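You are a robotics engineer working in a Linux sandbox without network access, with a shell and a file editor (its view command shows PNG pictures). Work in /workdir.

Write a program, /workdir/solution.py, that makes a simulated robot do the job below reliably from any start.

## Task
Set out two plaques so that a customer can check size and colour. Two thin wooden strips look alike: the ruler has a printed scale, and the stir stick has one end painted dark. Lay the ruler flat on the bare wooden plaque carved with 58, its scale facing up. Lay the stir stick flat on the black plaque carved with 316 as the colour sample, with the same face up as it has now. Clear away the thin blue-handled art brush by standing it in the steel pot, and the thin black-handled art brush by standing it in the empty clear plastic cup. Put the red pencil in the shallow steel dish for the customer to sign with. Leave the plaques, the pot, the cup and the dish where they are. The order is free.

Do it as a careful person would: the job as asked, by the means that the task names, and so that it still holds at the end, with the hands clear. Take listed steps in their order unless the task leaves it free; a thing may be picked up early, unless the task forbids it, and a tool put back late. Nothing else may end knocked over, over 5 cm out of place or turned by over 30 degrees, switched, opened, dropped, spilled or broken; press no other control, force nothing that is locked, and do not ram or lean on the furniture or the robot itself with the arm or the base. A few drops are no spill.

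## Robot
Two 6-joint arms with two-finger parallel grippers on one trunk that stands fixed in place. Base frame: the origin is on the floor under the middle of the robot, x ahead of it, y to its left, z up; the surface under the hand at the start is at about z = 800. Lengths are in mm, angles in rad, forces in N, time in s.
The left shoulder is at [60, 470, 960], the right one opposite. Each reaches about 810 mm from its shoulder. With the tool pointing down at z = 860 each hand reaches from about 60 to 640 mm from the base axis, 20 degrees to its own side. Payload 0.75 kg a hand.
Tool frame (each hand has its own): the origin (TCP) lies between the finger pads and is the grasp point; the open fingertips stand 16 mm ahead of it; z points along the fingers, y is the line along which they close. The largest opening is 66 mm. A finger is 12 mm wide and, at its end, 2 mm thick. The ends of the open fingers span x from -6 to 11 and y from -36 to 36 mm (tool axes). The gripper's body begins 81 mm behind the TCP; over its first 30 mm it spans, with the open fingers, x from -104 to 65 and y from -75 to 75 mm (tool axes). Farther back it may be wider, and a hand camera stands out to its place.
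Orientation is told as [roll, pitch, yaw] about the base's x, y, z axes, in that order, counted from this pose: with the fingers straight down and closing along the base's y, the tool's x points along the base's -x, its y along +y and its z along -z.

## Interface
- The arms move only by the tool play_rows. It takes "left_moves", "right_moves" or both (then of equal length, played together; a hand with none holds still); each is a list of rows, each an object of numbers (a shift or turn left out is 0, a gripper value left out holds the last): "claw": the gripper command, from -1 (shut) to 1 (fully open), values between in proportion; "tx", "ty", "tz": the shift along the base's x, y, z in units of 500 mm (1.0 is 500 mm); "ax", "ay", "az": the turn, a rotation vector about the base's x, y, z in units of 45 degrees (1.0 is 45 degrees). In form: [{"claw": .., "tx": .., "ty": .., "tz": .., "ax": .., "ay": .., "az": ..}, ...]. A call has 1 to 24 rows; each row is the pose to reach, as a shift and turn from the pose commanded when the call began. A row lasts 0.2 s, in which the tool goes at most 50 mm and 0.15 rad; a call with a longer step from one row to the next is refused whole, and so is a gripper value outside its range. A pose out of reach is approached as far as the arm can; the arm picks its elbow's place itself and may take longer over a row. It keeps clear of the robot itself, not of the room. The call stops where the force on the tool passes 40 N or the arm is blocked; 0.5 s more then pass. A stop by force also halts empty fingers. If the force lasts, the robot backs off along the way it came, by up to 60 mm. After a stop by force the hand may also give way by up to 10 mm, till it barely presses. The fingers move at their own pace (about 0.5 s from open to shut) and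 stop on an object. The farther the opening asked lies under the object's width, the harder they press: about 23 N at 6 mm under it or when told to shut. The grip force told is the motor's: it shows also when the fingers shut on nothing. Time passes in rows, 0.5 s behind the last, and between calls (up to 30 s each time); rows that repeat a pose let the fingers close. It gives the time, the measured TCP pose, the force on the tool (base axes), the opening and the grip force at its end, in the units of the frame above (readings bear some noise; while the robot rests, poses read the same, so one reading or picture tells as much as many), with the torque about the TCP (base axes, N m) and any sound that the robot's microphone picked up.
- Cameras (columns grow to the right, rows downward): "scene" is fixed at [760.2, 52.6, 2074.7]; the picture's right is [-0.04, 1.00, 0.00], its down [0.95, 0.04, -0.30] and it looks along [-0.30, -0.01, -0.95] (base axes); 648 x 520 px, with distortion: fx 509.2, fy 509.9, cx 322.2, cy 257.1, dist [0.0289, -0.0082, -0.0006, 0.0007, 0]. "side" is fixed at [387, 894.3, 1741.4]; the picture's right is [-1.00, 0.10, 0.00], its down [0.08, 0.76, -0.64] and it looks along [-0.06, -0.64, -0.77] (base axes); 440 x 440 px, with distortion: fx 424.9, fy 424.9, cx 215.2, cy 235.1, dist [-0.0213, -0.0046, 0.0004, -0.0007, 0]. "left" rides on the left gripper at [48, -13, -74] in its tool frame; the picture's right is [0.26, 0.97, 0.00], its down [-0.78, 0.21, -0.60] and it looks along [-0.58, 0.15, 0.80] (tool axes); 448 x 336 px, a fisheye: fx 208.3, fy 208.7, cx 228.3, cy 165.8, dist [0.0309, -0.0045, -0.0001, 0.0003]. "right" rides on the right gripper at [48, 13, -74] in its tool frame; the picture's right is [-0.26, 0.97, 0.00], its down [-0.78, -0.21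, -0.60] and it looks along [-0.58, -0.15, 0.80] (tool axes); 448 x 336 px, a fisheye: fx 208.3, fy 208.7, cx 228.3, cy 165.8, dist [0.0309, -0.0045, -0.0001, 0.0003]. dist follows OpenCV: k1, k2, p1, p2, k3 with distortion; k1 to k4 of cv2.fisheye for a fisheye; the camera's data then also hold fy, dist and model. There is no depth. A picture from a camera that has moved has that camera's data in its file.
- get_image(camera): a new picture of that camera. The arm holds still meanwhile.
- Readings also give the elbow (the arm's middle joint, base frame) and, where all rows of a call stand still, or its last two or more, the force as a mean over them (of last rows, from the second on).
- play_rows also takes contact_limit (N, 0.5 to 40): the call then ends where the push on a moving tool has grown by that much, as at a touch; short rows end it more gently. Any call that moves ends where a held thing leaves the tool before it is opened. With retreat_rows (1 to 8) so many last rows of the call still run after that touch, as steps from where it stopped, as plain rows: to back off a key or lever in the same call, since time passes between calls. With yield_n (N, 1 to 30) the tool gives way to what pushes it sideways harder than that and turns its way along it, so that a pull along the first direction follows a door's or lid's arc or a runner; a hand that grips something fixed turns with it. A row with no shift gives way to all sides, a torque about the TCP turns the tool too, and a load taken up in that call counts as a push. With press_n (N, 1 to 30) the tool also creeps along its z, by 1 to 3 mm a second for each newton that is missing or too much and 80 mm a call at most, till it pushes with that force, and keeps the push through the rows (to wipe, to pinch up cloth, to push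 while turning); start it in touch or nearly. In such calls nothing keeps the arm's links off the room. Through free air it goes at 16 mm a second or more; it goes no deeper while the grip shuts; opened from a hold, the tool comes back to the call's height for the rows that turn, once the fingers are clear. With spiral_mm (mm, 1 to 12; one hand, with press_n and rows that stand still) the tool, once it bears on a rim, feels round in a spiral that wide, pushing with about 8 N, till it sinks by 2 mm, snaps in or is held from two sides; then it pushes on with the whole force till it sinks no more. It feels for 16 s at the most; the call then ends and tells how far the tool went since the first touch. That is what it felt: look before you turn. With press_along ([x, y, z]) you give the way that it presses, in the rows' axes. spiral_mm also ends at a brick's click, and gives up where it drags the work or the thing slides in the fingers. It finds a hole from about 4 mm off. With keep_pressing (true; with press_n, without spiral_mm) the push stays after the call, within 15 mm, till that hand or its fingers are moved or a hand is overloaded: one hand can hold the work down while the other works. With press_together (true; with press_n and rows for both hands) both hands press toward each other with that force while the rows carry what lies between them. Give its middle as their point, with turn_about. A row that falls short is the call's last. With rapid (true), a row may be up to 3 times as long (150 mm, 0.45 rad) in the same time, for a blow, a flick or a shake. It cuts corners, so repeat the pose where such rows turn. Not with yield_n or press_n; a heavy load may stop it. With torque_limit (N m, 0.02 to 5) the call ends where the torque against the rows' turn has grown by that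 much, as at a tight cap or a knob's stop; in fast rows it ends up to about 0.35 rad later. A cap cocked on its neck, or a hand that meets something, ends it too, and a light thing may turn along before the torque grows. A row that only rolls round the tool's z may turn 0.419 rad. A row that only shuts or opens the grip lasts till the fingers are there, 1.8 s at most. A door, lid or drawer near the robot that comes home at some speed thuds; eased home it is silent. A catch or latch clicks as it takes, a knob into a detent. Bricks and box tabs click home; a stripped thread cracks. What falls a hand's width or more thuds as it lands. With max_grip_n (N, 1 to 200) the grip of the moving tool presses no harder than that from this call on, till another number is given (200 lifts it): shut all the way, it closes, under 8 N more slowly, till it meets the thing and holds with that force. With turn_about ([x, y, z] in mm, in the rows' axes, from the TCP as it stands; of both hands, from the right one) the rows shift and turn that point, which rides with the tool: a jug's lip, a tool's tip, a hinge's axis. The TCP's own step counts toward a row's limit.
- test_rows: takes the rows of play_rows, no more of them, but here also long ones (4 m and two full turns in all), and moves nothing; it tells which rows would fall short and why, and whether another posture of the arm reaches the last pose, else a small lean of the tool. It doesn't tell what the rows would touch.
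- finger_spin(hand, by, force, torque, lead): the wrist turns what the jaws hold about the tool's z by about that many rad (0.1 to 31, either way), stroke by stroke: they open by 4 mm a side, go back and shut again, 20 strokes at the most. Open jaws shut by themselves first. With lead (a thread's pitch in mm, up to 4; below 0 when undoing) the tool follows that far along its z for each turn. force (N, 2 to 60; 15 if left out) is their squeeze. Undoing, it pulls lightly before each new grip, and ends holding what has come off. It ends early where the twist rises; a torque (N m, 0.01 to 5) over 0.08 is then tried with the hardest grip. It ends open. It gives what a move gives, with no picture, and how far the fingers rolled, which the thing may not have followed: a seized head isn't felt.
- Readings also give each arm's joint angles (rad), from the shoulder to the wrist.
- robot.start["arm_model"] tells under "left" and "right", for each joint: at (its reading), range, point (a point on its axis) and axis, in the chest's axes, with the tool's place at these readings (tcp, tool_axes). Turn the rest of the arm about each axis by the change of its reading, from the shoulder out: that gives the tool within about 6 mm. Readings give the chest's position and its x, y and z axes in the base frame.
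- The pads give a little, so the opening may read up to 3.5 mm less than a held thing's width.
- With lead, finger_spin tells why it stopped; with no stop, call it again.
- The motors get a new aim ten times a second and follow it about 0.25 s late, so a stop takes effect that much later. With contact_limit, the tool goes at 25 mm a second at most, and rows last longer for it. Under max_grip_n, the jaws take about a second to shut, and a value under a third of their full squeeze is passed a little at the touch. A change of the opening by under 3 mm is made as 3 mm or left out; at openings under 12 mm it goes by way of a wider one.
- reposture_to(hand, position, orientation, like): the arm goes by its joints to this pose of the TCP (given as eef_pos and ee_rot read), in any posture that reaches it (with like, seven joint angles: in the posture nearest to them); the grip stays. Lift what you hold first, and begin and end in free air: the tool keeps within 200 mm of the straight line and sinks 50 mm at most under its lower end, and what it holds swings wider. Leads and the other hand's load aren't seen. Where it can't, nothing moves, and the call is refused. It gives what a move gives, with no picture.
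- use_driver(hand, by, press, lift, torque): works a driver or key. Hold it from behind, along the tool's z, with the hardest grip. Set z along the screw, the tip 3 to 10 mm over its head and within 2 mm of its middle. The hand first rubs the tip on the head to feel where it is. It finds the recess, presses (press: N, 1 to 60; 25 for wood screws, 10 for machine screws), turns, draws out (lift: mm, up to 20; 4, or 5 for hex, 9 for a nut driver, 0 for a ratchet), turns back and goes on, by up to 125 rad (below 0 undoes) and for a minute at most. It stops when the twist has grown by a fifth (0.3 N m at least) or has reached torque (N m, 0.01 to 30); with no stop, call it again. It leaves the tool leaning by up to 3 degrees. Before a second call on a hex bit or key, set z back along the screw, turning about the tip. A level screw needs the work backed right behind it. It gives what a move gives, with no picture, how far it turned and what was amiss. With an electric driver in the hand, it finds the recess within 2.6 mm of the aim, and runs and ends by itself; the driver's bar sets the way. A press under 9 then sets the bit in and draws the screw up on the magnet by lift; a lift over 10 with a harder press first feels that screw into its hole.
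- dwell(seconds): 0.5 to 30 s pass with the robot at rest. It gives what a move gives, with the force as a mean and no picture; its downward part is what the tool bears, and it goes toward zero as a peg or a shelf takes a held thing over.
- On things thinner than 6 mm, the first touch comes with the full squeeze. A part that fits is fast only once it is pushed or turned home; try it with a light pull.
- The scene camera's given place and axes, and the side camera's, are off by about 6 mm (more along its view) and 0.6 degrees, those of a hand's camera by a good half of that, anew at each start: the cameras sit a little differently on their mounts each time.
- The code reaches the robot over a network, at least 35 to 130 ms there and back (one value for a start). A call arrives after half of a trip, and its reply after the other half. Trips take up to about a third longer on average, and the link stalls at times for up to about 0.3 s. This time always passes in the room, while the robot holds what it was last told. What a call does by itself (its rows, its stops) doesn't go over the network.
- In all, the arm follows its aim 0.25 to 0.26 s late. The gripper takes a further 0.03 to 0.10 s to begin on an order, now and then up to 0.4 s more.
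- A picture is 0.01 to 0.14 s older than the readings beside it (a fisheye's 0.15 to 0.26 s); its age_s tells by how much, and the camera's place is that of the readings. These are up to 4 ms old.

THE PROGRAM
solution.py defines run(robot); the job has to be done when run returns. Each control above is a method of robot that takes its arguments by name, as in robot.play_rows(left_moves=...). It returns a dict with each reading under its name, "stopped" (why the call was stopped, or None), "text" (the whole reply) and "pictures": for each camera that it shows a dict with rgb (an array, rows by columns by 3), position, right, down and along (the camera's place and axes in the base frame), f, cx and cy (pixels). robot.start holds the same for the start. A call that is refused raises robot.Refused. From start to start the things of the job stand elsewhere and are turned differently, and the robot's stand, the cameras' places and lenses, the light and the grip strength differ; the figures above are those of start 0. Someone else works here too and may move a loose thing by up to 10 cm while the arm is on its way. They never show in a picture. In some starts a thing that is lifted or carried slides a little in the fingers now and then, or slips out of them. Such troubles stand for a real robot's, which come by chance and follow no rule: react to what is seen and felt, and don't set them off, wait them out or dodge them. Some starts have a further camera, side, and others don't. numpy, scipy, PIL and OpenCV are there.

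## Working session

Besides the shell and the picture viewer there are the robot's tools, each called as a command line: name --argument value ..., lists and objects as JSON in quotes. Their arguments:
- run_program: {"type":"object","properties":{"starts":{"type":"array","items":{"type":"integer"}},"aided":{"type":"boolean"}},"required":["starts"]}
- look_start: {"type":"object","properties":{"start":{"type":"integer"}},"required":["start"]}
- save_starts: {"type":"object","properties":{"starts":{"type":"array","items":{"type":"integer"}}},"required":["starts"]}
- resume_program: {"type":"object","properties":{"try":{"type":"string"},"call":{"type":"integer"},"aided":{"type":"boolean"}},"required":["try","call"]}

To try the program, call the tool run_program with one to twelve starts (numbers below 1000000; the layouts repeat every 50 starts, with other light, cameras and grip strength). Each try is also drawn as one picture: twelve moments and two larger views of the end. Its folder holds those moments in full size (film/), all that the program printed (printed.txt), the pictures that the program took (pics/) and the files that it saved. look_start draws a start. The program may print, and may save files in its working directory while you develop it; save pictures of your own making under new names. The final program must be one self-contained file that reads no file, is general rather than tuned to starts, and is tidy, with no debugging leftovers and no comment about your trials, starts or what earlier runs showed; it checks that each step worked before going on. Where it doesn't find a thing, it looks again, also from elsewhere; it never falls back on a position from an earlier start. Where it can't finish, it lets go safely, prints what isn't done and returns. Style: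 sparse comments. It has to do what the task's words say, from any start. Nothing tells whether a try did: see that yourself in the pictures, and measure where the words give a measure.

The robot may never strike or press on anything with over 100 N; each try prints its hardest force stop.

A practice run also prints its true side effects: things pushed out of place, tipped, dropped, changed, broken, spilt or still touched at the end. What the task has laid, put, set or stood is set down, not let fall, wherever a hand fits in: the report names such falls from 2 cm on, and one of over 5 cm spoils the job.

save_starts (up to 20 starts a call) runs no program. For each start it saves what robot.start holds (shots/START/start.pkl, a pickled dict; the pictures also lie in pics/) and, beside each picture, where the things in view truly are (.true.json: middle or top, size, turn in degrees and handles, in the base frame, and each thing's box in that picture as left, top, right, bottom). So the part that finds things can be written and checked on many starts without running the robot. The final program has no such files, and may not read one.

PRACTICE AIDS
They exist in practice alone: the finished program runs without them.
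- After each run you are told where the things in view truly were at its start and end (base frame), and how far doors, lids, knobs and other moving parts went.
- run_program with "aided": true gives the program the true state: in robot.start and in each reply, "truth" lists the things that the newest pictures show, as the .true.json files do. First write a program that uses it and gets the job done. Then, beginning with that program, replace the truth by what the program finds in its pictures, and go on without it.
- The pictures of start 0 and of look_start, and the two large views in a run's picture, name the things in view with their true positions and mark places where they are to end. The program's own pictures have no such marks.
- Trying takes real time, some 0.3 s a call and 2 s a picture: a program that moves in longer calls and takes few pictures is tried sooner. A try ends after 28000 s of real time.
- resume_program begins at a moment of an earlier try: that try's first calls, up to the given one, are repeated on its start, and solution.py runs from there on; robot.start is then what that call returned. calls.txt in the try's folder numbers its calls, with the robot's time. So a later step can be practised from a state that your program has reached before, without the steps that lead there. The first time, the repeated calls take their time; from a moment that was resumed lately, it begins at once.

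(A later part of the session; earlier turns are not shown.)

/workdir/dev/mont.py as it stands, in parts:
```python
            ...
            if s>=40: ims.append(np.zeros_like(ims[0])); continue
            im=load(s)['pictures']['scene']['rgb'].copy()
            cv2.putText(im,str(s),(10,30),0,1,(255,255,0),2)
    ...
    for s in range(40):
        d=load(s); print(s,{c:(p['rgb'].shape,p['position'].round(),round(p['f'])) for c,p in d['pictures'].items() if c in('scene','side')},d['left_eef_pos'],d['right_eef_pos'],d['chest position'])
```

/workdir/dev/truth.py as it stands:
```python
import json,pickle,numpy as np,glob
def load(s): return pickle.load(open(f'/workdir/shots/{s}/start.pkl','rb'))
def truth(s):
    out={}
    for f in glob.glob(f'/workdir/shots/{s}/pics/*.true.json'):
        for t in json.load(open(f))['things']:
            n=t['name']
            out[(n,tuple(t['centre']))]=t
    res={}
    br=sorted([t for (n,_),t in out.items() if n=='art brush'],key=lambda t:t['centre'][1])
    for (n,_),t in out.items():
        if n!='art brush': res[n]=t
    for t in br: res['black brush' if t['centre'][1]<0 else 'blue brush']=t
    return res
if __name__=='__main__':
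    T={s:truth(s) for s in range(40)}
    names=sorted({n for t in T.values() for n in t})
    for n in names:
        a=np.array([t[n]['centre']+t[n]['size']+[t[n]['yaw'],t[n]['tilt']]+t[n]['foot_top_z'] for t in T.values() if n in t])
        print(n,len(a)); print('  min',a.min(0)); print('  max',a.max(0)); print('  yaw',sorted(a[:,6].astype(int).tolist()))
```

```bash
cd /workdir; cat > dev/t2.py <<'E'
from truth import *
T={s:truth(s) for s in range(40)}
for s,t in T.items():
    for n,v in t.items():
        if 'size' not in v or v['tilt']!=0: print(s,v)
for n in ['ruler','stir stick','steel parts dish']:
    a=np.array([t[n]['centre']+t[n]['size']+[t[n]['yaw'],t[n]['tilt']]+t[n]['foot_top_z'] for t in T.values() if n in t and 'size' in t[n]])
    print(n,len(a)); print('  min',a.min(0)); print('  max',a.max(0)); print('  yaw',sorted(a[:,6].astype(int).tolist()))
for s,t in T.items():
    print(s,' | '.join(f"{n[:9]} {t[n]['centre'][0]:.0f},{t[n]['centre'][1]:.0f},{t[n].get('yaw',0):.0f}" for n in ['ruler','bare plaque','stir stick','blue brush','brush pot','black brush','mixing cup','pencil','steel parts dish'] if n in t))
E
cd dev; python3 t2.py
```

```text
2 {'name': 'right table drawer', 'centre': [510.0, -255.0, 701.0], 'handles': [[299.0, -255.0, 715.0]], 'moves': 'slides', 'axis': [-1.0, 0.0, 0.0], 'now': 0.0, 'shut_open': [0.0, 320.0], 'box': [71, 42, 113, 62]}
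6 {'name': 'wide foam brush', 'centre': [690.0, 378.0, 808.0], 'size': [185.0, 60.0, 11.0], 'yaw': 78.0, 'tilt': 2, 'foot_top_z': [800.0, 817.0], 'box': [139, 171, 191, 195]}
6 {'name': 'wide foam brush head', 'centre': [708.0, 459.0, 812.0], 'corners': [[742.0, 489.0, 813.0], [689.0, 500.0, 813.0], [665.0, 437.0, 821.0], [738.0, 422.0, 821.0]], 'top_z': 823.0, 'box': [185, 178, 222, 212]}
22 {'name': 'pencil', 'centre': [293.0, -79.0, 804.0], 'size': [172.0, 8.0, 8.0], 'yaw': -139.0, 'tilt': 9, 'foot_top_z': [799.0, 808.0], 'box': [99, -10, 182, 94]}
25 {'name': 'pencil', 'centre': [351.0, -104.0, 804.0], 'size': [172.0, 8.0, 8.0], 'yaw': 177.0, 'tilt': 9, 'foot_top_z': [799.0, 808.0], 'box': [113, 31, 130, 105]}
30 {'name': 'right table drawer', 'centre': [511.0, -305.0, 701.0], 'handles': [[299.0, -305.0, 715.0]], 'moves': 'slides', 'axis': [-1.0, 0.0, 0.0], 'now': 0.0, 'shut_open': [0.0, 320.0], 'box': [43, 12, 93, 45]}
39 {'name': 'right table drawer', 'centre': [511.0, -305.0, 701.0], 'handles': [[299.0, -305.0, 715.0]], 'moves': 'slides', 'axis': [-1.0, 0.0, 0.0], 'now': 0.0, 'shut_open': [0.0, 320.0], 'box': [56, 35, 99, 59]}
ruler 40
  min [ 377. -553.  801.  312.   34.    3. -105.    0.  800.  803.]
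  max [ 517. -290.  801.  312.   34.    3.   96.    0.  800.  803.]
  yaw [-105, -103, -101, -100, -98, -98, -95, -92, -91, -91, -90, -90, -90, -90, -90, -90, -90, -90, -90, -90, -90, -90, -90, -90, -90, -90, -90, -90, -90, -89, -84, -83, -82, -82, 83, 84, 87, 89, 92, 96]
stir stick 40
  min [ 379.   54.  802.  300.   27.    4. -103.    0.  800.  804.]
  max [492. 218. 802. 300.  27.   4.  95.   0. 800. 804.]
  yaw [-103, -100, -98, -94, -94, -93, -93, -92, -92, -90, -90, -90, -90, -90, -90, -90, -90, -90, -90, -90, -90, -90, -90, -90, -90, -90, -90, -90, -90, -90, -90, -89, -82, 71, 78, 84, 89, 90, 93, 95]
steel parts dish 40
  min [ 310.  369.  820.  150.  146.   41. -178.    0.  800.  841.]
  max [535. 591. 820. 150. 146.  41. 175.   0. 800. 841.]
  yaw [-178, -177, -175, -166, -162, -147, -133, -111, -102, -95, -90, -85, -83, -73, -53, -41, -33, 1, 8, 29, 45, 48, 49, 50, 63, 76, 86, 93, 96, 97, 106, 111, 114, 120, 130, 135, 166, 172, 175, 175]
0 ruler 437,-365,-98 | bare plaq 672,-346,-94 | stir stic 470,190,-90 | blue brus 410,179,110 | brush pot 466,-4,87 | black bru 333,-352,-101 | mixing cu 348,-134,-67 | pencil 320,133,72 | steel par 372,522,50
1 ruler 392,-379,-91 | bare plaq 625,-351,80 | stir stic 436,154,-92 | blue brus 274,302,100 | brush pot 437,-78,82 | black bru 285,-327,-113 | mixing cu 309,-94,126 | pencil 306,145,0 | steel par 430,591,45
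2 ruler 470,-370,-90 | bare plaq 604,-397,95 | stir stic 470,140,-90 | blue brus 386,316,80 | brush pot 500,-110,-90 | black bru 383,-545,105 | mixing cu 347,-189,-9 | pencil 395,-30,-58 | steel par 439,521,-95
3 ruler 420,-320,-90 | bare plaq 523,-400,-89 | stir stic 420,190,-90 | blue brus 298,327,-50 | brush pot 450,-60,-90 | black bru 271,-353,-72 | mixing cu 333,-169,104 | pencil 315,-16,20 | steel par 355,544,76
4 ruler 420,-370,-90 | bare plaq 590,-432,101 | stir stic 444,107,-93 | blue brus 279,216,-63 | brush pot 440,-145,-1 | black bru 298,-467,125 | mixing cu 286,-192,141 | pencil 373,-1,63 | steel par 451,517,-133
5 ruler 420,-420,-90 | bare plaq 616,-455,83 | stir stic 420,90,-90 | blue brus 287,184,-61 | brush pot 421,-122,-62 | black bru 312,-415,106 | mixing cu 290,-194,124 | pencil 309,6,-32 | steel par 413,456,-53
6 ruler 471,-521,-98 | bare plaq 622,-430,85 | stir stic 470,90,-90 | blue brus 436,83,-87 | brush pot 500,-160,-90 | black bru 335,-545,-60 | mixing cu 386,-258,64 | pencil 361,-105,144 | steel par 525,375,97
7 ruler 420,-420,-90 | bare plaq 567,-428,-78 | stir stic 420,90,-90 | blue brus 339,248,-84 | brush pot 426,-121,168 | black bru 362,-460,93 | mixing cu 335,-254,-65 | pencil 321,13,99 | steel par 466,416,-85
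8 ruler 433,-404,-90 | bare plaq 558,-408,87 | stir stic 406,99,-100 | blue brus 325,268,-100 | brush pot 430,-123,-167 | black bru 306,-498,50 | mixing cu 330,-265,115 | pencil 261,-60,79 | steel par 467,493,120
9 ruler 517,-290,-105 | bare plaq 711,-324,-86 | stir stic 470,190,-90 | blue brus 386,299,116 | brush pot 478,-22,-164 | black bru 348,-350,123 | mixing cu 383,-170,-57 | pencil 323,96,75 | steel par 383,523,106
10 ruler 420,-320,-90 | bare plaq 539,-408,88 | stir stic 420,190,-90 | blue brus 338,251,-86 | brush pot 434,-42,13 | black bru 373,-335,-81 | mixing cu 282,-110,163 | pencil 276,138,-92 | steel par 374,500,135
11 ruler 470,-370,-90 | bare plaq 660,-429,-98 | stir stic 470,140,-90 | blue brus 375,283,-97 | brush pot 463,-75,-21 | black bru 345,-440,-52 | mixing cu 364,-232,97 | pencil 393,68,89 | steel par 408,506,-102
12 ruler 449,-343,87 | bare plaq 574,-330,93 | stir stic 420,140,-90 | blue brus 335,320,95 | brush pot 429,-99,-1 | black bru 319,-436,-63 | mixing cu 308,-167,161 | pencil 283,84,-52 | steel par 476,474,-111
13 ruler 420,-420,-90 | bare plaq 624,-457,-96 | stir stic 420,90,-90 | blue brus 356,114,100 | brush pot 471,-209,-117 | black bru 304,-413,-67 | mixing cu 315,-234,99 | pencil 273,-71,83 | steel par 480,412,175
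14 ruler 420,-320,-90 | bare plaq 554,-323,100 | stir stic 379,218,93 | blue brus 340,280,-90 | brush pot 378,-18,176 | black bru 339,-382,112 | mixing cu 307,-158,-59 | pencil 302,170,-78 | steel par 468,468,172
15 ruler 445,-435,-83 | bare plaq 560,-400,-90 | stir stic 420,90,-90 | blue brus 319,258,0 | brush pot 422,-127,79 | black bru 320,-408,64 | mixing cu 289,-210,36 | pencil 334,23,-69 | steel par 472,500,111
16 ruler 377,-378,-89 | bare plaq 514,-384,94 | stir stic 392,126,95 | blue brus 222,259,89 | brush pot 400,-110,-90 | black bru 302,-449,106 | mixing cu 264,-130,129 | pencil 265,38,-139 | steel par 310,477,-83
17 ruler 445,-355,-92 | bare plaq 645,-325,-97 | stir stic 438,200,-93 | blue brus 326,322,94 | brush pot 434,-49,82 | black bru 376,-480,89 | mixing cu 277,-150,-6 | pencil 350,90,62 | steel par 476,554,175
18 ruler 424,-439,-90 | bare plaq 624,-440,-91 | stir stic 446,54,84 | blue brus 305,203,51 | brush pot 446,-183,-15 | black bru 400,-477,-90 | mixing cu 326,-225,13 | pencil 284,-16,81 | steel par 408,485,29
19 ruler 462,-414,-100 | bare plaq 610,-350,-90 | stir stic 484,102,-94 | blue brus 353,304,-98 | brush pot 500,-110,-90 | black bru 324,-446,80 | mixing cu 347,-161,92 | pencil 388,-26,52 | steel par 501,477,63
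20 ruler 420,-370,-90 | bare plaq 562,-450,-88 | stir stic 452,141,-90 | blue brus 314,241,94 | brush pot 473,-166,83 | black bru 300,-395,86 | mixing cu 296,-185,-108 | pencil 386,-68,-180 | steel par 482,460,-175
21 ruler 411,-338,-82 | bare plaq 610,-460,88 | stir stic 446,112,90 | blue brus 306,273,136 | brush pot 403,-96,90 | black bru 298,-519,118 | mixing cu 294,-216,66 | pencil 301,-17,76 | steel par 353,476,86
22 ruler 413,-424,89 | bare plaq 538,-381,97 | stir stic 450,123,89 | blue brus 262,146,83 | brush pot 424,-97,1 | black bru 299,-504,132 | mixing cu 309,-242,115 | pencil 293,-79,-139 | steel par 408,463,-177
23 ruler 420,-370,-90 | bare plaq 590,-377,93 | stir stic 420,140,-90 | blue brus 273,265,-71 | brush pot 410,-112,117 | black bru 317,-422,-52 | mixing cu 275,-147,178 | pencil 311,19,-1 | steel par 459,461,1
24 ruler 472,-553,83 | bare plaq 665,-428,81 | stir stic 492,59,-82 | blue brus 344,198,80 | brush pot 494,-212,154 | black bru 315,-454,93 | mixing cu 357,-276,-5 | pencil 371,-106,95 | steel par 484,435,93
25 ruler 493,-442,84 | bare plaq 610,-350,-90 | stir stic 470,140,-90 | blue brus 392,130,-71 | brush pot 500,-110,-90 | black bru 316,-421,87 | mixing cu 363,-206,144 | pencil 351,-104,177 | steel par 535,416,-73
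26 ruler 500,-371,-91 | bare plaq 675,-394,100 | stir stic 485,129,-103 | blue brus 363,228,67 | brush pot 483,-101,-7 | black bru 327,-409,109 | mixing cu 387,-212,8 | pencil 303,-133,-85 | steel par 527,445,-33
27 ruler 420,-320,-90 | bare plaq 560,-300,-90 | stir stic 420,190,-90 | blue brus 308,299,63 | brush pot 433,-34,0 | black bru 380,-430,-96 | mixing cu 302,-114,-46 | pencil 365,79,-87 | steel par 422,554,-147
28 ruler 484,-335,-101 | bare plaq 714,-341,-87 | stir stic 476,201,-92 | blue brus 351,264,127 | brush pot 455,-64,-91 | black bru 320,-421,88 | mixing cu 381,-171,176 | pencil 382,79,-64 | steel par 520,559,49
29 ruler 470,-320,-90 | bare plaq 614,-354,78 | stir stic 470,190,-90 | blue brus 375,351,76 | brush pot 422,-24,-166 | black bru 389,-324,-119 | mixing cu 349,-146,175 | pencil 360,94,-163 | steel par 524,437,96
30 ruler 453,-545,-95 | bare plaq 625,-389,88 | stir stic 470,90,-90 | blue brus 363,175,82 | brush pot 461,-121,-99 | black bru 331,-525,105 | mixing cu 340,-263,128 | pencil 357,-82,-88 | steel par 379,408,-162
31 ruler 420,-420,-90 | bare plaq 560,-400,-90 | stir stic 429,56,78 | blue brus 347,219,-93 | brush pot 450,-160,-90 | black bru 309,-541,125 | mixing cu 315,-291,-145 | pencil 314,-42,97 | steel par 462,369,-178
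32 ruler 457,-462,-90 | bare plaq 598,-464,90 | stir stic 420,90,-90 | blue brus 307,231,53 | brush pot 434,-131,62 | black bru 339,-528,99 | mixing cu 286,-256,-121 | pencil 291,-91,-120 | steel par 474,444,8
33 ruler 431,-362,-84 | bare plaq 587,-456,-82 | stir stic 429,170,-94 | blue brus 317,147,-99 | brush pot 490,-153,-93 | black bru 334,-490,66 | mixing cu 300,-215,-34 | pencil 309,-24,-151 | steel par 420,463,48
34 ruler 420,-370,-90 | bare plaq 632,-386,84 | stir stic 387,143,-90 | blue brus 312,224,108 | brush pot 489,-161,178 | black bru 298,-478,-120 | mixing cu 300,-211,137 | pencil 320,-44,-74 | steel par 392,451,-166
35 ruler 420,-370,-90 | bare plaq 592,-417,114 | stir stic 430,115,-89 | blue brus 290,238,117 | brush pot 450,-110,-90 | black bru 350,-488,-114 | mixing cu 278,-202,98 | pencil 312,-34,50 | steel par 410,449,166
36 ruler 480,-497,-103 | bare plaq 610,-350,-90 | stir stic 469,95,71 | blue brus 429,340,-153 | brush pot 500,-110,-90 | black bru 329,-480,98 | mixing cu 380,-190,-90 | pencil 311,-45,99 | steel par 504,514,-90
37 ruler 489,-380,96 | bare plaq 628,-343,86 | stir stic 468,162,-98 | blue brus 352,333,-94 | brush pot 500,-60,-90 | black bru 387,-462,-116 | mixing cu 361,-146,169 | pencil 375,10,-111 | steel par 496,508,114
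38 ruler 452,-426,92 | bare plaq 560,-400,-90 | stir stic 420,90,-90 | blue brus 360,119,88 | brush pot 450,-160,-90 | black bru 406,-570,-87 | mixing cu 332,-262,-71 | pencil 260,25,-91 | steel par 383,443,130
39 ruler 453,-509,-82 | bare plaq 587,-403,-95 | stir stic 470,90,-90 | blue brus 423,155,-101 | brush pot 463,-109,-5 | black bru 343,-438,-67 | mixing cu 330,-166,-97 | pencil 327,30,-63 | steel par 489,445,-41
```

```bash
cd /workdir; cat > dev/ortho.py <<'E'
from truth import *
import cv2
def project(cam,P):
    d=np.asarray(P,float)-cam['position']
    x=d@cam['right'];y=d@cam['down'];z=d@cam['along']
    k=cam['dist']
    if cam['model']=='fisheye':
        r=np.hypot(x,y);th=np.arctan2(r,z);t2=th*th
        s=th*(1+t2*(k[0]+t2*(k[1]+t2*(k[2]+t2*k[3]))))/np.maximum(r,1e-9)
        u,v=x*s,y*s
    else:
        a,b=x/z,y/z;r2=a*a+b*b;g=1+r2*(k[0]+r2*(k[1]+r2*k[4]))
        u=a*g+2*k[2]*a*b+k[3]*(r2+2*a*a);v=b*g+k[2]*(r2+2*b*b)+2*k[3]*a*b
    return np.stack([cam['f']*u+cam['cx'],cam['fy']*v+cam['cy']],-1)
def ortho(cam,x0=150,x1=850,y0=-750,y1=750,res=1.5,z=803):
    X,Y=np.meshgrid(np.arange(x0,x1,res),np.arange(y0,y1,res),indexing='ij')
    uv=project(cam,np.stack([X,Y,np.full_like(X,z)],-1)).astype(np.float32)
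    return cv2.remap(cam['rgb'],uv[...,0],uv[...,1],cv2.INTER_CUBIC)
if __name__=='__main__':
    for k in range(0,40,8):
        ims=[]
        for s in range(k,k+8):
            im=ortho(load(s)['pictures']['scene'],res=1.6)
            cv2.putText(im,str(s),(10,30),0,1,(255,255,0),2); ims.append(im)
        cv2.imwrite(f'/workdir/view/o{k}.png',np.vstack([np.hstack(ims[i:i+2]) for i in range(0,8,2)])[...,::-1])
E
cd dev; python3 ortho.py
```

```text
(no output)
```

View /workdir/view/o16.png

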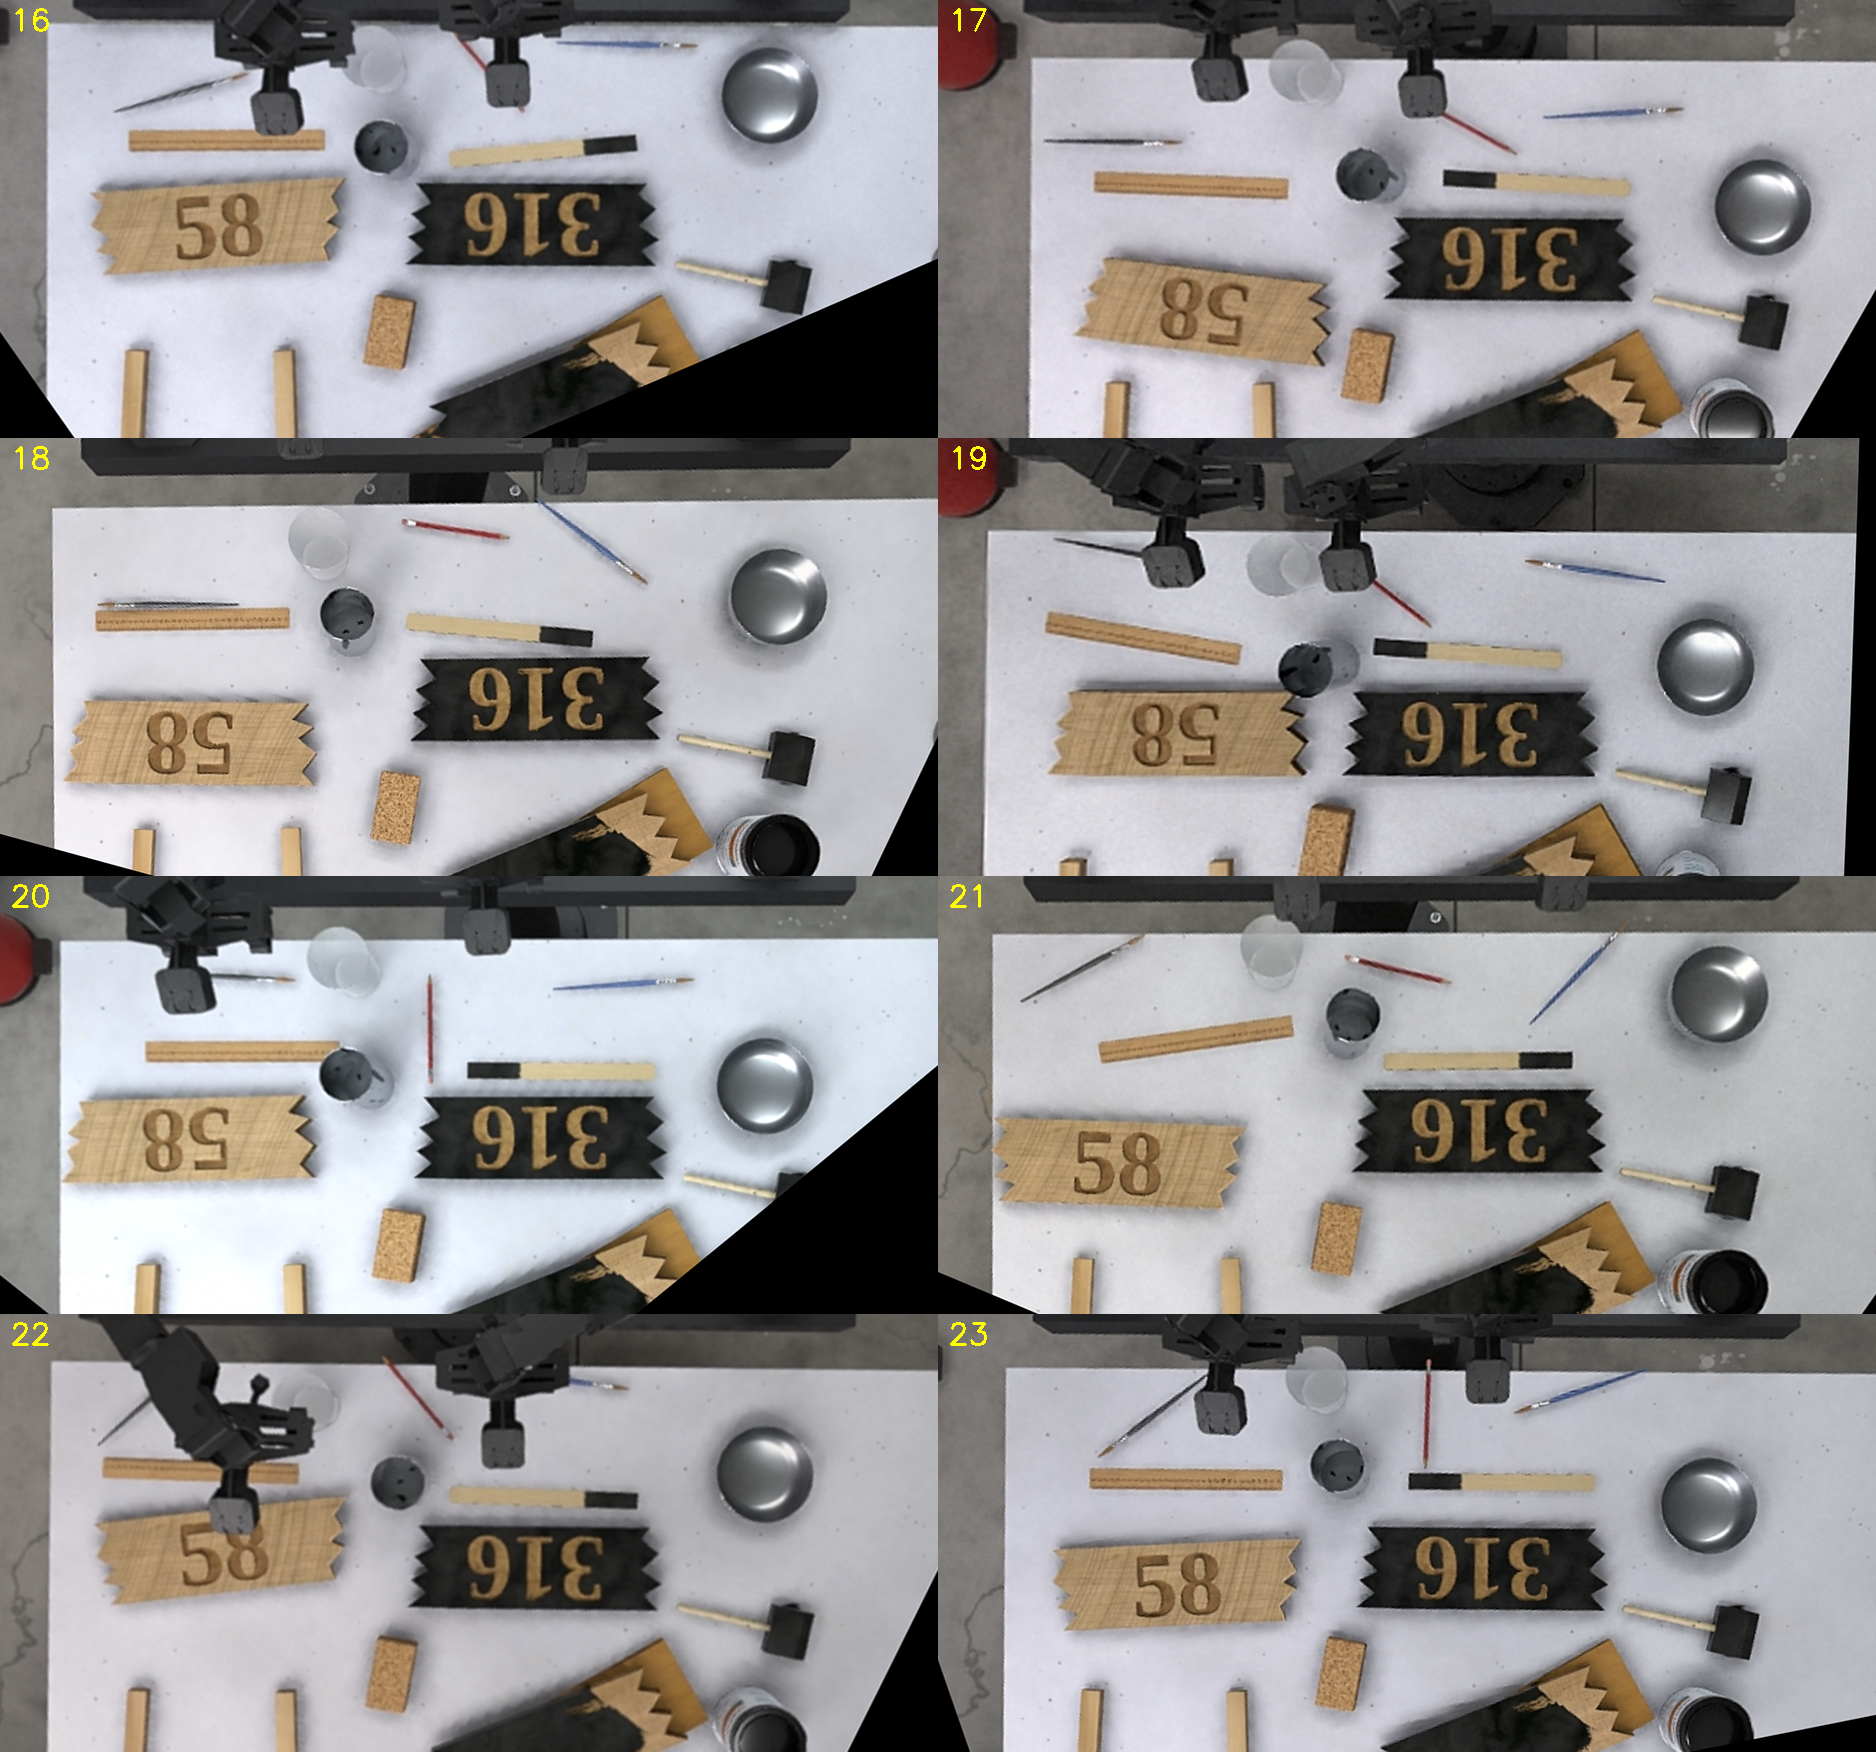

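```bash
cd /workdir/dev; python3 -c "
from ortho import *
ims=[]
for s in (0,18):
    d=load(s)
    ims.append(np.hstack([cv2.resize(d['pictures'][c]['rgb'],None,fx=2,fy=2,interpolation=cv2.INTER_CUBIC) for c in ('left','right')]))
cv2.imwrite('../view/h.png',np.vstack(ims)[...,::-1])
"
```

```text
(no output)
```

View /workdir/view/h.png

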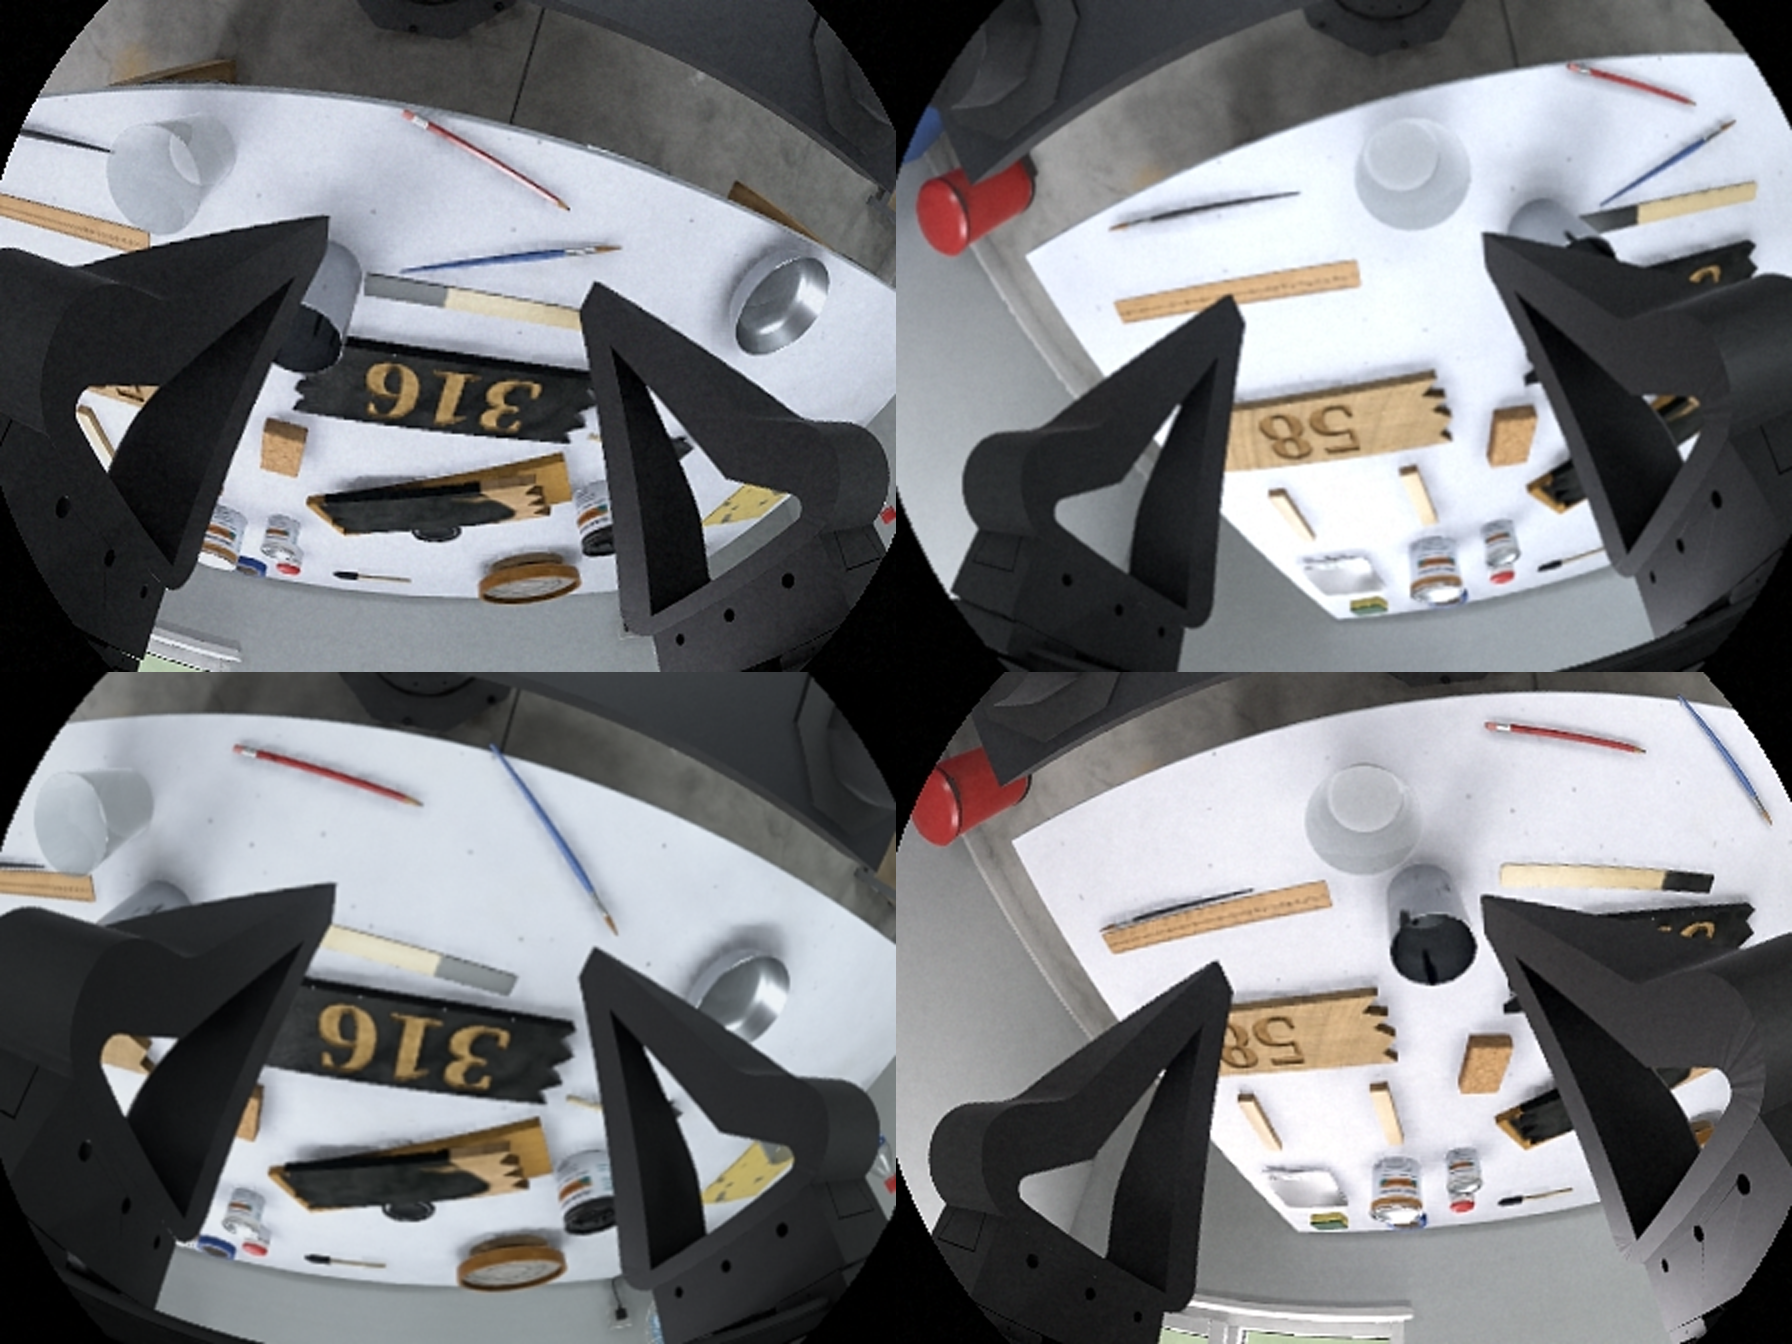

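```bash
cd /workdir; cat > dev/exp1.py <<'E'
import pickle, time
import numpy as np
from scipy.spatial.transform import Rotation as Rot
DOWN=np.diag([-1.,1,-1])
SG={'left':-1,'right':1}
def Rz(a): c,s=np.cos(a),np.sin(a); return np.array([[c,-s,0],[s,c,0],[0,0,1]])
def Ry(a): c,s=np.cos(a),np.sin(a); return np.array([[c,0,s],[0,1,0],[-s,0,c]])
L1,L2,L3,BEND=305.9,300.,199.7,0.1974
def fk(h,q):
    g=SG[h]; S=np.array([60,-470*g,960.])
    A=Rz(g*q[0]); f=q[1]+q[2]
    W=S+A@np.array([L1*np.sin(q[1]+BEND)+L2*np.sin(f),0,L1*np.cos(q[1]+BEND)+L2*np.cos(f)])
    R=A@Ry(f)@Rz(g*q[3])@Ry(q[4])@Rz(g*q[5])
    return W+L3*R[:,2],R
def ik(h,p,R):
    g=SG[h]; d=p-L3*R[:,2]-np.array([60,-470*g,960.])
    r=np.hypot(d[0],d[1]); D=np.hypot(r,d[2])
    c=(D*D-L1*L1-L2*L2)/(2*L1*L2)
    if abs(c)>1: return None
    e=np.arccos(c); u=np.arctan2(r,d[2])-np.arctan2(L2*np.sin(e),L1+L2*np.cos(e))
    hd=np.arctan2(d[1],d[0])
    M=(Rz(hd)@Ry(u+e)).T@R
    return np.array([g*hd,u-BEND,e+BEND,g*np.arctan2(M[1,2],M[0,2]),np.arccos(M[2,2]),g*np.arctan2(M[2,1],-M[2,0])])
def pose(r,h): return np.array(r[h+'_eef_pos']),Rot.from_euler('xyz',r[h+'_ee_rot']).as_matrix()@DOWN
def joints(r,h): return np.delete(r[h+'_joint angles'],2)
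class Rig:
    def __init__(s,robot):
        s.robot=robot; s.r=robot.start; s.cmd={h:pose(s.r,h) for h in SG}; s.log=[]
    def rows(s,h,poses,claw=None,**kw):
        for i in range(0,len(poses),24):
            p0,R0=s.cmd[h]; rows=[]
            for p,R in poses[i:i+24]:
                t=(p-p0)/500; a=Rot.from_matrix(R@R0.T).as_rotvec()/(np.pi/4)
                row=dict(zip(('tx','ty','tz','ax','ay','az'),map(float,[*t,*a])))
                if claw is not None: row['claw']=claw
                rows.append(row)
            s.r=s.robot.play_rows(**{h+'_moves':rows},**kw); s.cmd[h]=(p,R)
        pm,Rm=pose(s.r,h)
        print(h,'t',s.r['clock'],'cmd',p.round(1),'err',(pm-p).round(1),np.degrees(Rot.from_matrix(Rm@R.T).as_rotvec()).round(2),'dq',np.degrees(joints(s.r,h)-ik(h,p,R)).round(2),'F',s.r[h+'_force'],'open',s.r[h+'_opening'],s.r['stopped'],list(s.r.get('pictures',{})))
    def goto(s,h,p,R,hold=1,**kw):
        q0=ik(h,*s.cmd[h]); q1=ik(h,np.array(p,float),R)
        P=[fk(h,q0+(q1-q0)*t) for t in np.linspace(0,1,41)]
        L=max(max(np.linalg.norm(a[0]-b[0])/45,np.linalg.norm(Rot.from_matrix(a[1]@b[1].T).as_rotvec())/.14) for a,b in zip(P,P[1:]))*40
        n=max(1,int(np.ceil(L)))
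        s.rows(h,[fk(h,q0+(q1-q0)*min(1,(i+1)/n)) for i in range(n+hold)],**kw)
    def shot(s,c,tag=''):
        r=s.robot.get_image(camera=c); s.r=r
        s.log.append((tag,c,r,dict(s.cmd)))
def run(robot):
    g=Rig(robot)
    for h in SG:
        p,R=pose(g.r,h); p2,R2=fk(h,joints(g.r,h)); print(p-p2,np.abs(R-R2).max(),ik(h,p,R)-joints(g.r,h))
    for h in SG:
        g.goto(h,[105,-225*SG[h],1100],Rz(SG[h]*1.39)@DOWN)
    print(g.r['text'])
    g.shot('scene'); print(g.r['text']); g.shot('side')
    for h,pts in (('right',[(420,-400,1000,0),(420,-400,920,0),(420,-400,920,90),(420,-400,920,-90),(420,-400,860,-90),(420,-400,860,90),(570,-380,880,90),(570,-380,880,-90),(330,-450,880,90)]),
                  ('left',[(420,200,1000,0),(420,200,920,0),(420,200,920,-90),(420,200,920,90),(420,200,860,90),(420,200,860,-90),(550,180,880,-90),(550,180,880,90),(330,300,880,-90)])):
        if h=='left': pts=[(x,y,z,a if a!=90 else 80) for x,y,z,a in pts]
        for x,y,z,a in pts:
            g.goto(h,[x,y,z],Rz(np.radians(a))@DOWN); g.shot(h)
        g.goto(h,[330,-300*SG[h],1100],DOWN)
        for c in (0.3,-0.4,-1,1):
            g.rows(h,[g.cmd[h]]*2,claw=c); g.shot(h,'claw')
        g.goto(h,[105,-225*SG[h],1100],Rz(SG[h]*1.39)@DOWN)
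    pickle.dump((robot.start,g.log),open('log.pkl','wb'))
E
cp dev/exp1.py solution.py
```

```text
(no output)
```

run_program --starts '[0]' --aided true

```text
start 0: the program ran to its end; ended at 93 s after 60 calls; force stops 0; side effects: none; picture: runs/003_start0/film.png
truly, at the start (base frame, mm): ruler middle [437.0, -365.0, 801.0], turned -98.0 degrees; bare plaque middle [672.0, -346.0, 809.0], turned -94.0 degrees; stir stick middle [470.0, 190.0, 802.0], turned -90.0 degrees; black plaque middle [610.0, 160.0, 809.0], turned -90.0 degrees; art brush middle [410.0, 179.0, 805.0], turned 110.0 degrees; brush pot middle [466.0, -4.0, 852.0], turned 87.0 degrees; art brush middle [333.0, -352.0, 805.0], turned -101.0 degrees; mixing cup middle [348.0, -134.0, 843.0], turned -67.0 degrees; pencil middle [320.0, 133.0, 804.0], turned 72.0 degrees; steel parts dish middle [372.0, 522.0, 820.0], turned 50.0 degrees
truly, at the end (base frame, mm): ruler middle [437.0, -365.0, 801.0], turned -98.0 degrees; bare plaque middle [672.0, -346.0, 809.0], turned -94.0 degrees; stir stick middle [470.0, 190.0, 802.0], turned -90.0 degrees; black plaque middle [610.0, 160.0, 809.0], turned -90.0 degrees; art brush middle [410.0, 179.0, 805.0], turned 110.0 degrees; brush pot middle [466.0, -4.0, 852.0], turned 87.0 degrees; art brush middle [333.0, -352.0, 805.0], turned -101.0 degrees; mixing cup middle [348.0, -134.0, 843.0], turned -67.0 degrees; pencil middle [320.0, 133.0, 804.0], turned 72.0 degrees; steel parts dish middle [372.0, 522.0, 820.0], turned 50.0 degrees
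truly, parts that move: right table drawer slides from 0 (shut) to 320 (open) mm: 0 at the start, 0 to 0 on the way, 0 at the end; middle table drawer slides from 0 (shut) to 320 (open) mm: 0 at the start, 0 to 0 on the way, 0 at the end
 F [2.5, 2.2, -4.6] open 65.6 None []
right t 50.0 cmd [ 105. -225. 1100.] err [2.2 0.2 1. ] [-0.45  1.02 -0.35] dq [-1.27  0.61 -0.72  0.92  0.76 -0.87] F [3.0, 11.5, 5.3] open 65.6 None []
left t 52.8 cmd [ 420.  200. 1000.] err [-4.   3.2  2. ] [-0.23  0.46 -0.4 ] dq [-0.26 -0.83  0.8   0.52  0.33 -0.77] F [-12.3, 9.0, -3.4] open 65.9 None []
left t 54.1 cmd [420. 200. 920.] err [-0.2  0.3  7.1] [-0.69 -0.23 -0.12] dq [-0.26 -0.79 -0.1   0.52  0.28 -0.54] F [2.2, -1.6, 5.8] open 65.9 None []
left t 57.4 cmd [420. 200. 920.] err [-3.5  3.1  3.2] [-0.    1.78  0.22] dq [-0.54 -0.1  -0.5   1.09  2.   -0.67] F [-13.8, 10.0, -3.0] open 65.9 None []
left t 62.7 cmd [420. 200. 920.] err [-3.   3.5 -2. ] [ 1.35  0.05 -0.13] dq [ 0.32 -0.1   0.48 -1.09  0.4   0.53] F [-5.8, 4.7, -2.5] open 65.9 None []
left t 64.0 cmd [420. 200. 860.] err [-0.7  1.2  7. ] [ 0.68 -0.76 -0.08] dq [ 0.32 -0.87 -0.07 -0.97  0.74  0.64] F [2.4, -2.1, 5.3] open 65.9 None []
left t 69.3 cmd [420. 200. 860.] err [-3.8  3.2  3.7] [-0.17  1.37  0.1 ] dq [-0.49 -0.47  0.16  0.97  1.37 -0.84] F [-14.1, 8.4, 0.0] open 65.9 None []
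left t 71.0 cmd [550. 180. 880.] err [-2.2  0.4  1.6] [-0.11  1.83 -0.01] dq [-0.31  1.25 -2.52  0.97  2.9  -0.32] F [-27.1, 15.5, -2.8] open 65.9 None []
left t 76.3 cmd [550. 180. 880.] err [ -4.6   4.6 -15.8] [ 1.73  1.21 -0.17] dq [ 0.09  0.73  1.77 -0.8  -0.48 -0.04] F [22.9, -14.2, 1.8] open 65.9 None []
left t 81.5 cmd [330. 300. 880.] err [-3.3  4.5 -0.4] [0.4  2.58 0.23] dq [-0.97  0.62 -0.77  1.2   2.53 -1.61] F [11.4, -7.7, -2.0] open 65.9 None []
left t 84.9 cmd [ 330.  300. 1100.] err [ 1.3 -0.1 -6.3] [ 0.    1.43 -0.17] dq [-0.57  0.95  0.17  0.8   0.11 -0.68] F [1.5, 0.7, -8.7] open 65.9 None []
left t 86.0 cmd [ 330.  300. 1100.] err [ 1.3  0.  -5.6] [ 0.12  1.2  -0.17] dq [-0.51  0.95  0.17  0.57  0.11 -0.68] F [2.5, -0.7, -5.8] open 42.9 None []
left t 87.3 cmd [ 330.  300. 1100.] err [ 1.5  0.1 -5.1] [ 0.12  1.09 -0.29] dq [-0.4   0.89  0.06  0.52  0.11 -0.68] F [2.8, -1.4, -5.4] open 19.8 None []
left t 88.6 cmd [ 330.  300. 1100.] err [ 1.1  0.3 -4.6] [0.17 1.09 0.06] dq [-0.4   0.89 -0.06  0.52  0.28 -0.28] F [-0.1, 0.5, -8.4] open 0.0 None []
left t 90.1 cmd [ 330.  300. 1100.] err [ 0.9  0.  -4.3] [0.11 1.09 0.06] dq [-0.4   0.77 -0.06  0.52  0.28 -0.28] F [5.2, -1.8, 0.4] open 65.9 None []
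left t 93.0 cmd [ 105.  225. 1100.] err [ 1.9 -1.7  4.1] [0.33 1.05 0.35] dq [-1.21  0.84 -1.52  0.97  1.16 -0.75] F [3.1, -12.2, 5.3] open 65.9 None []
```

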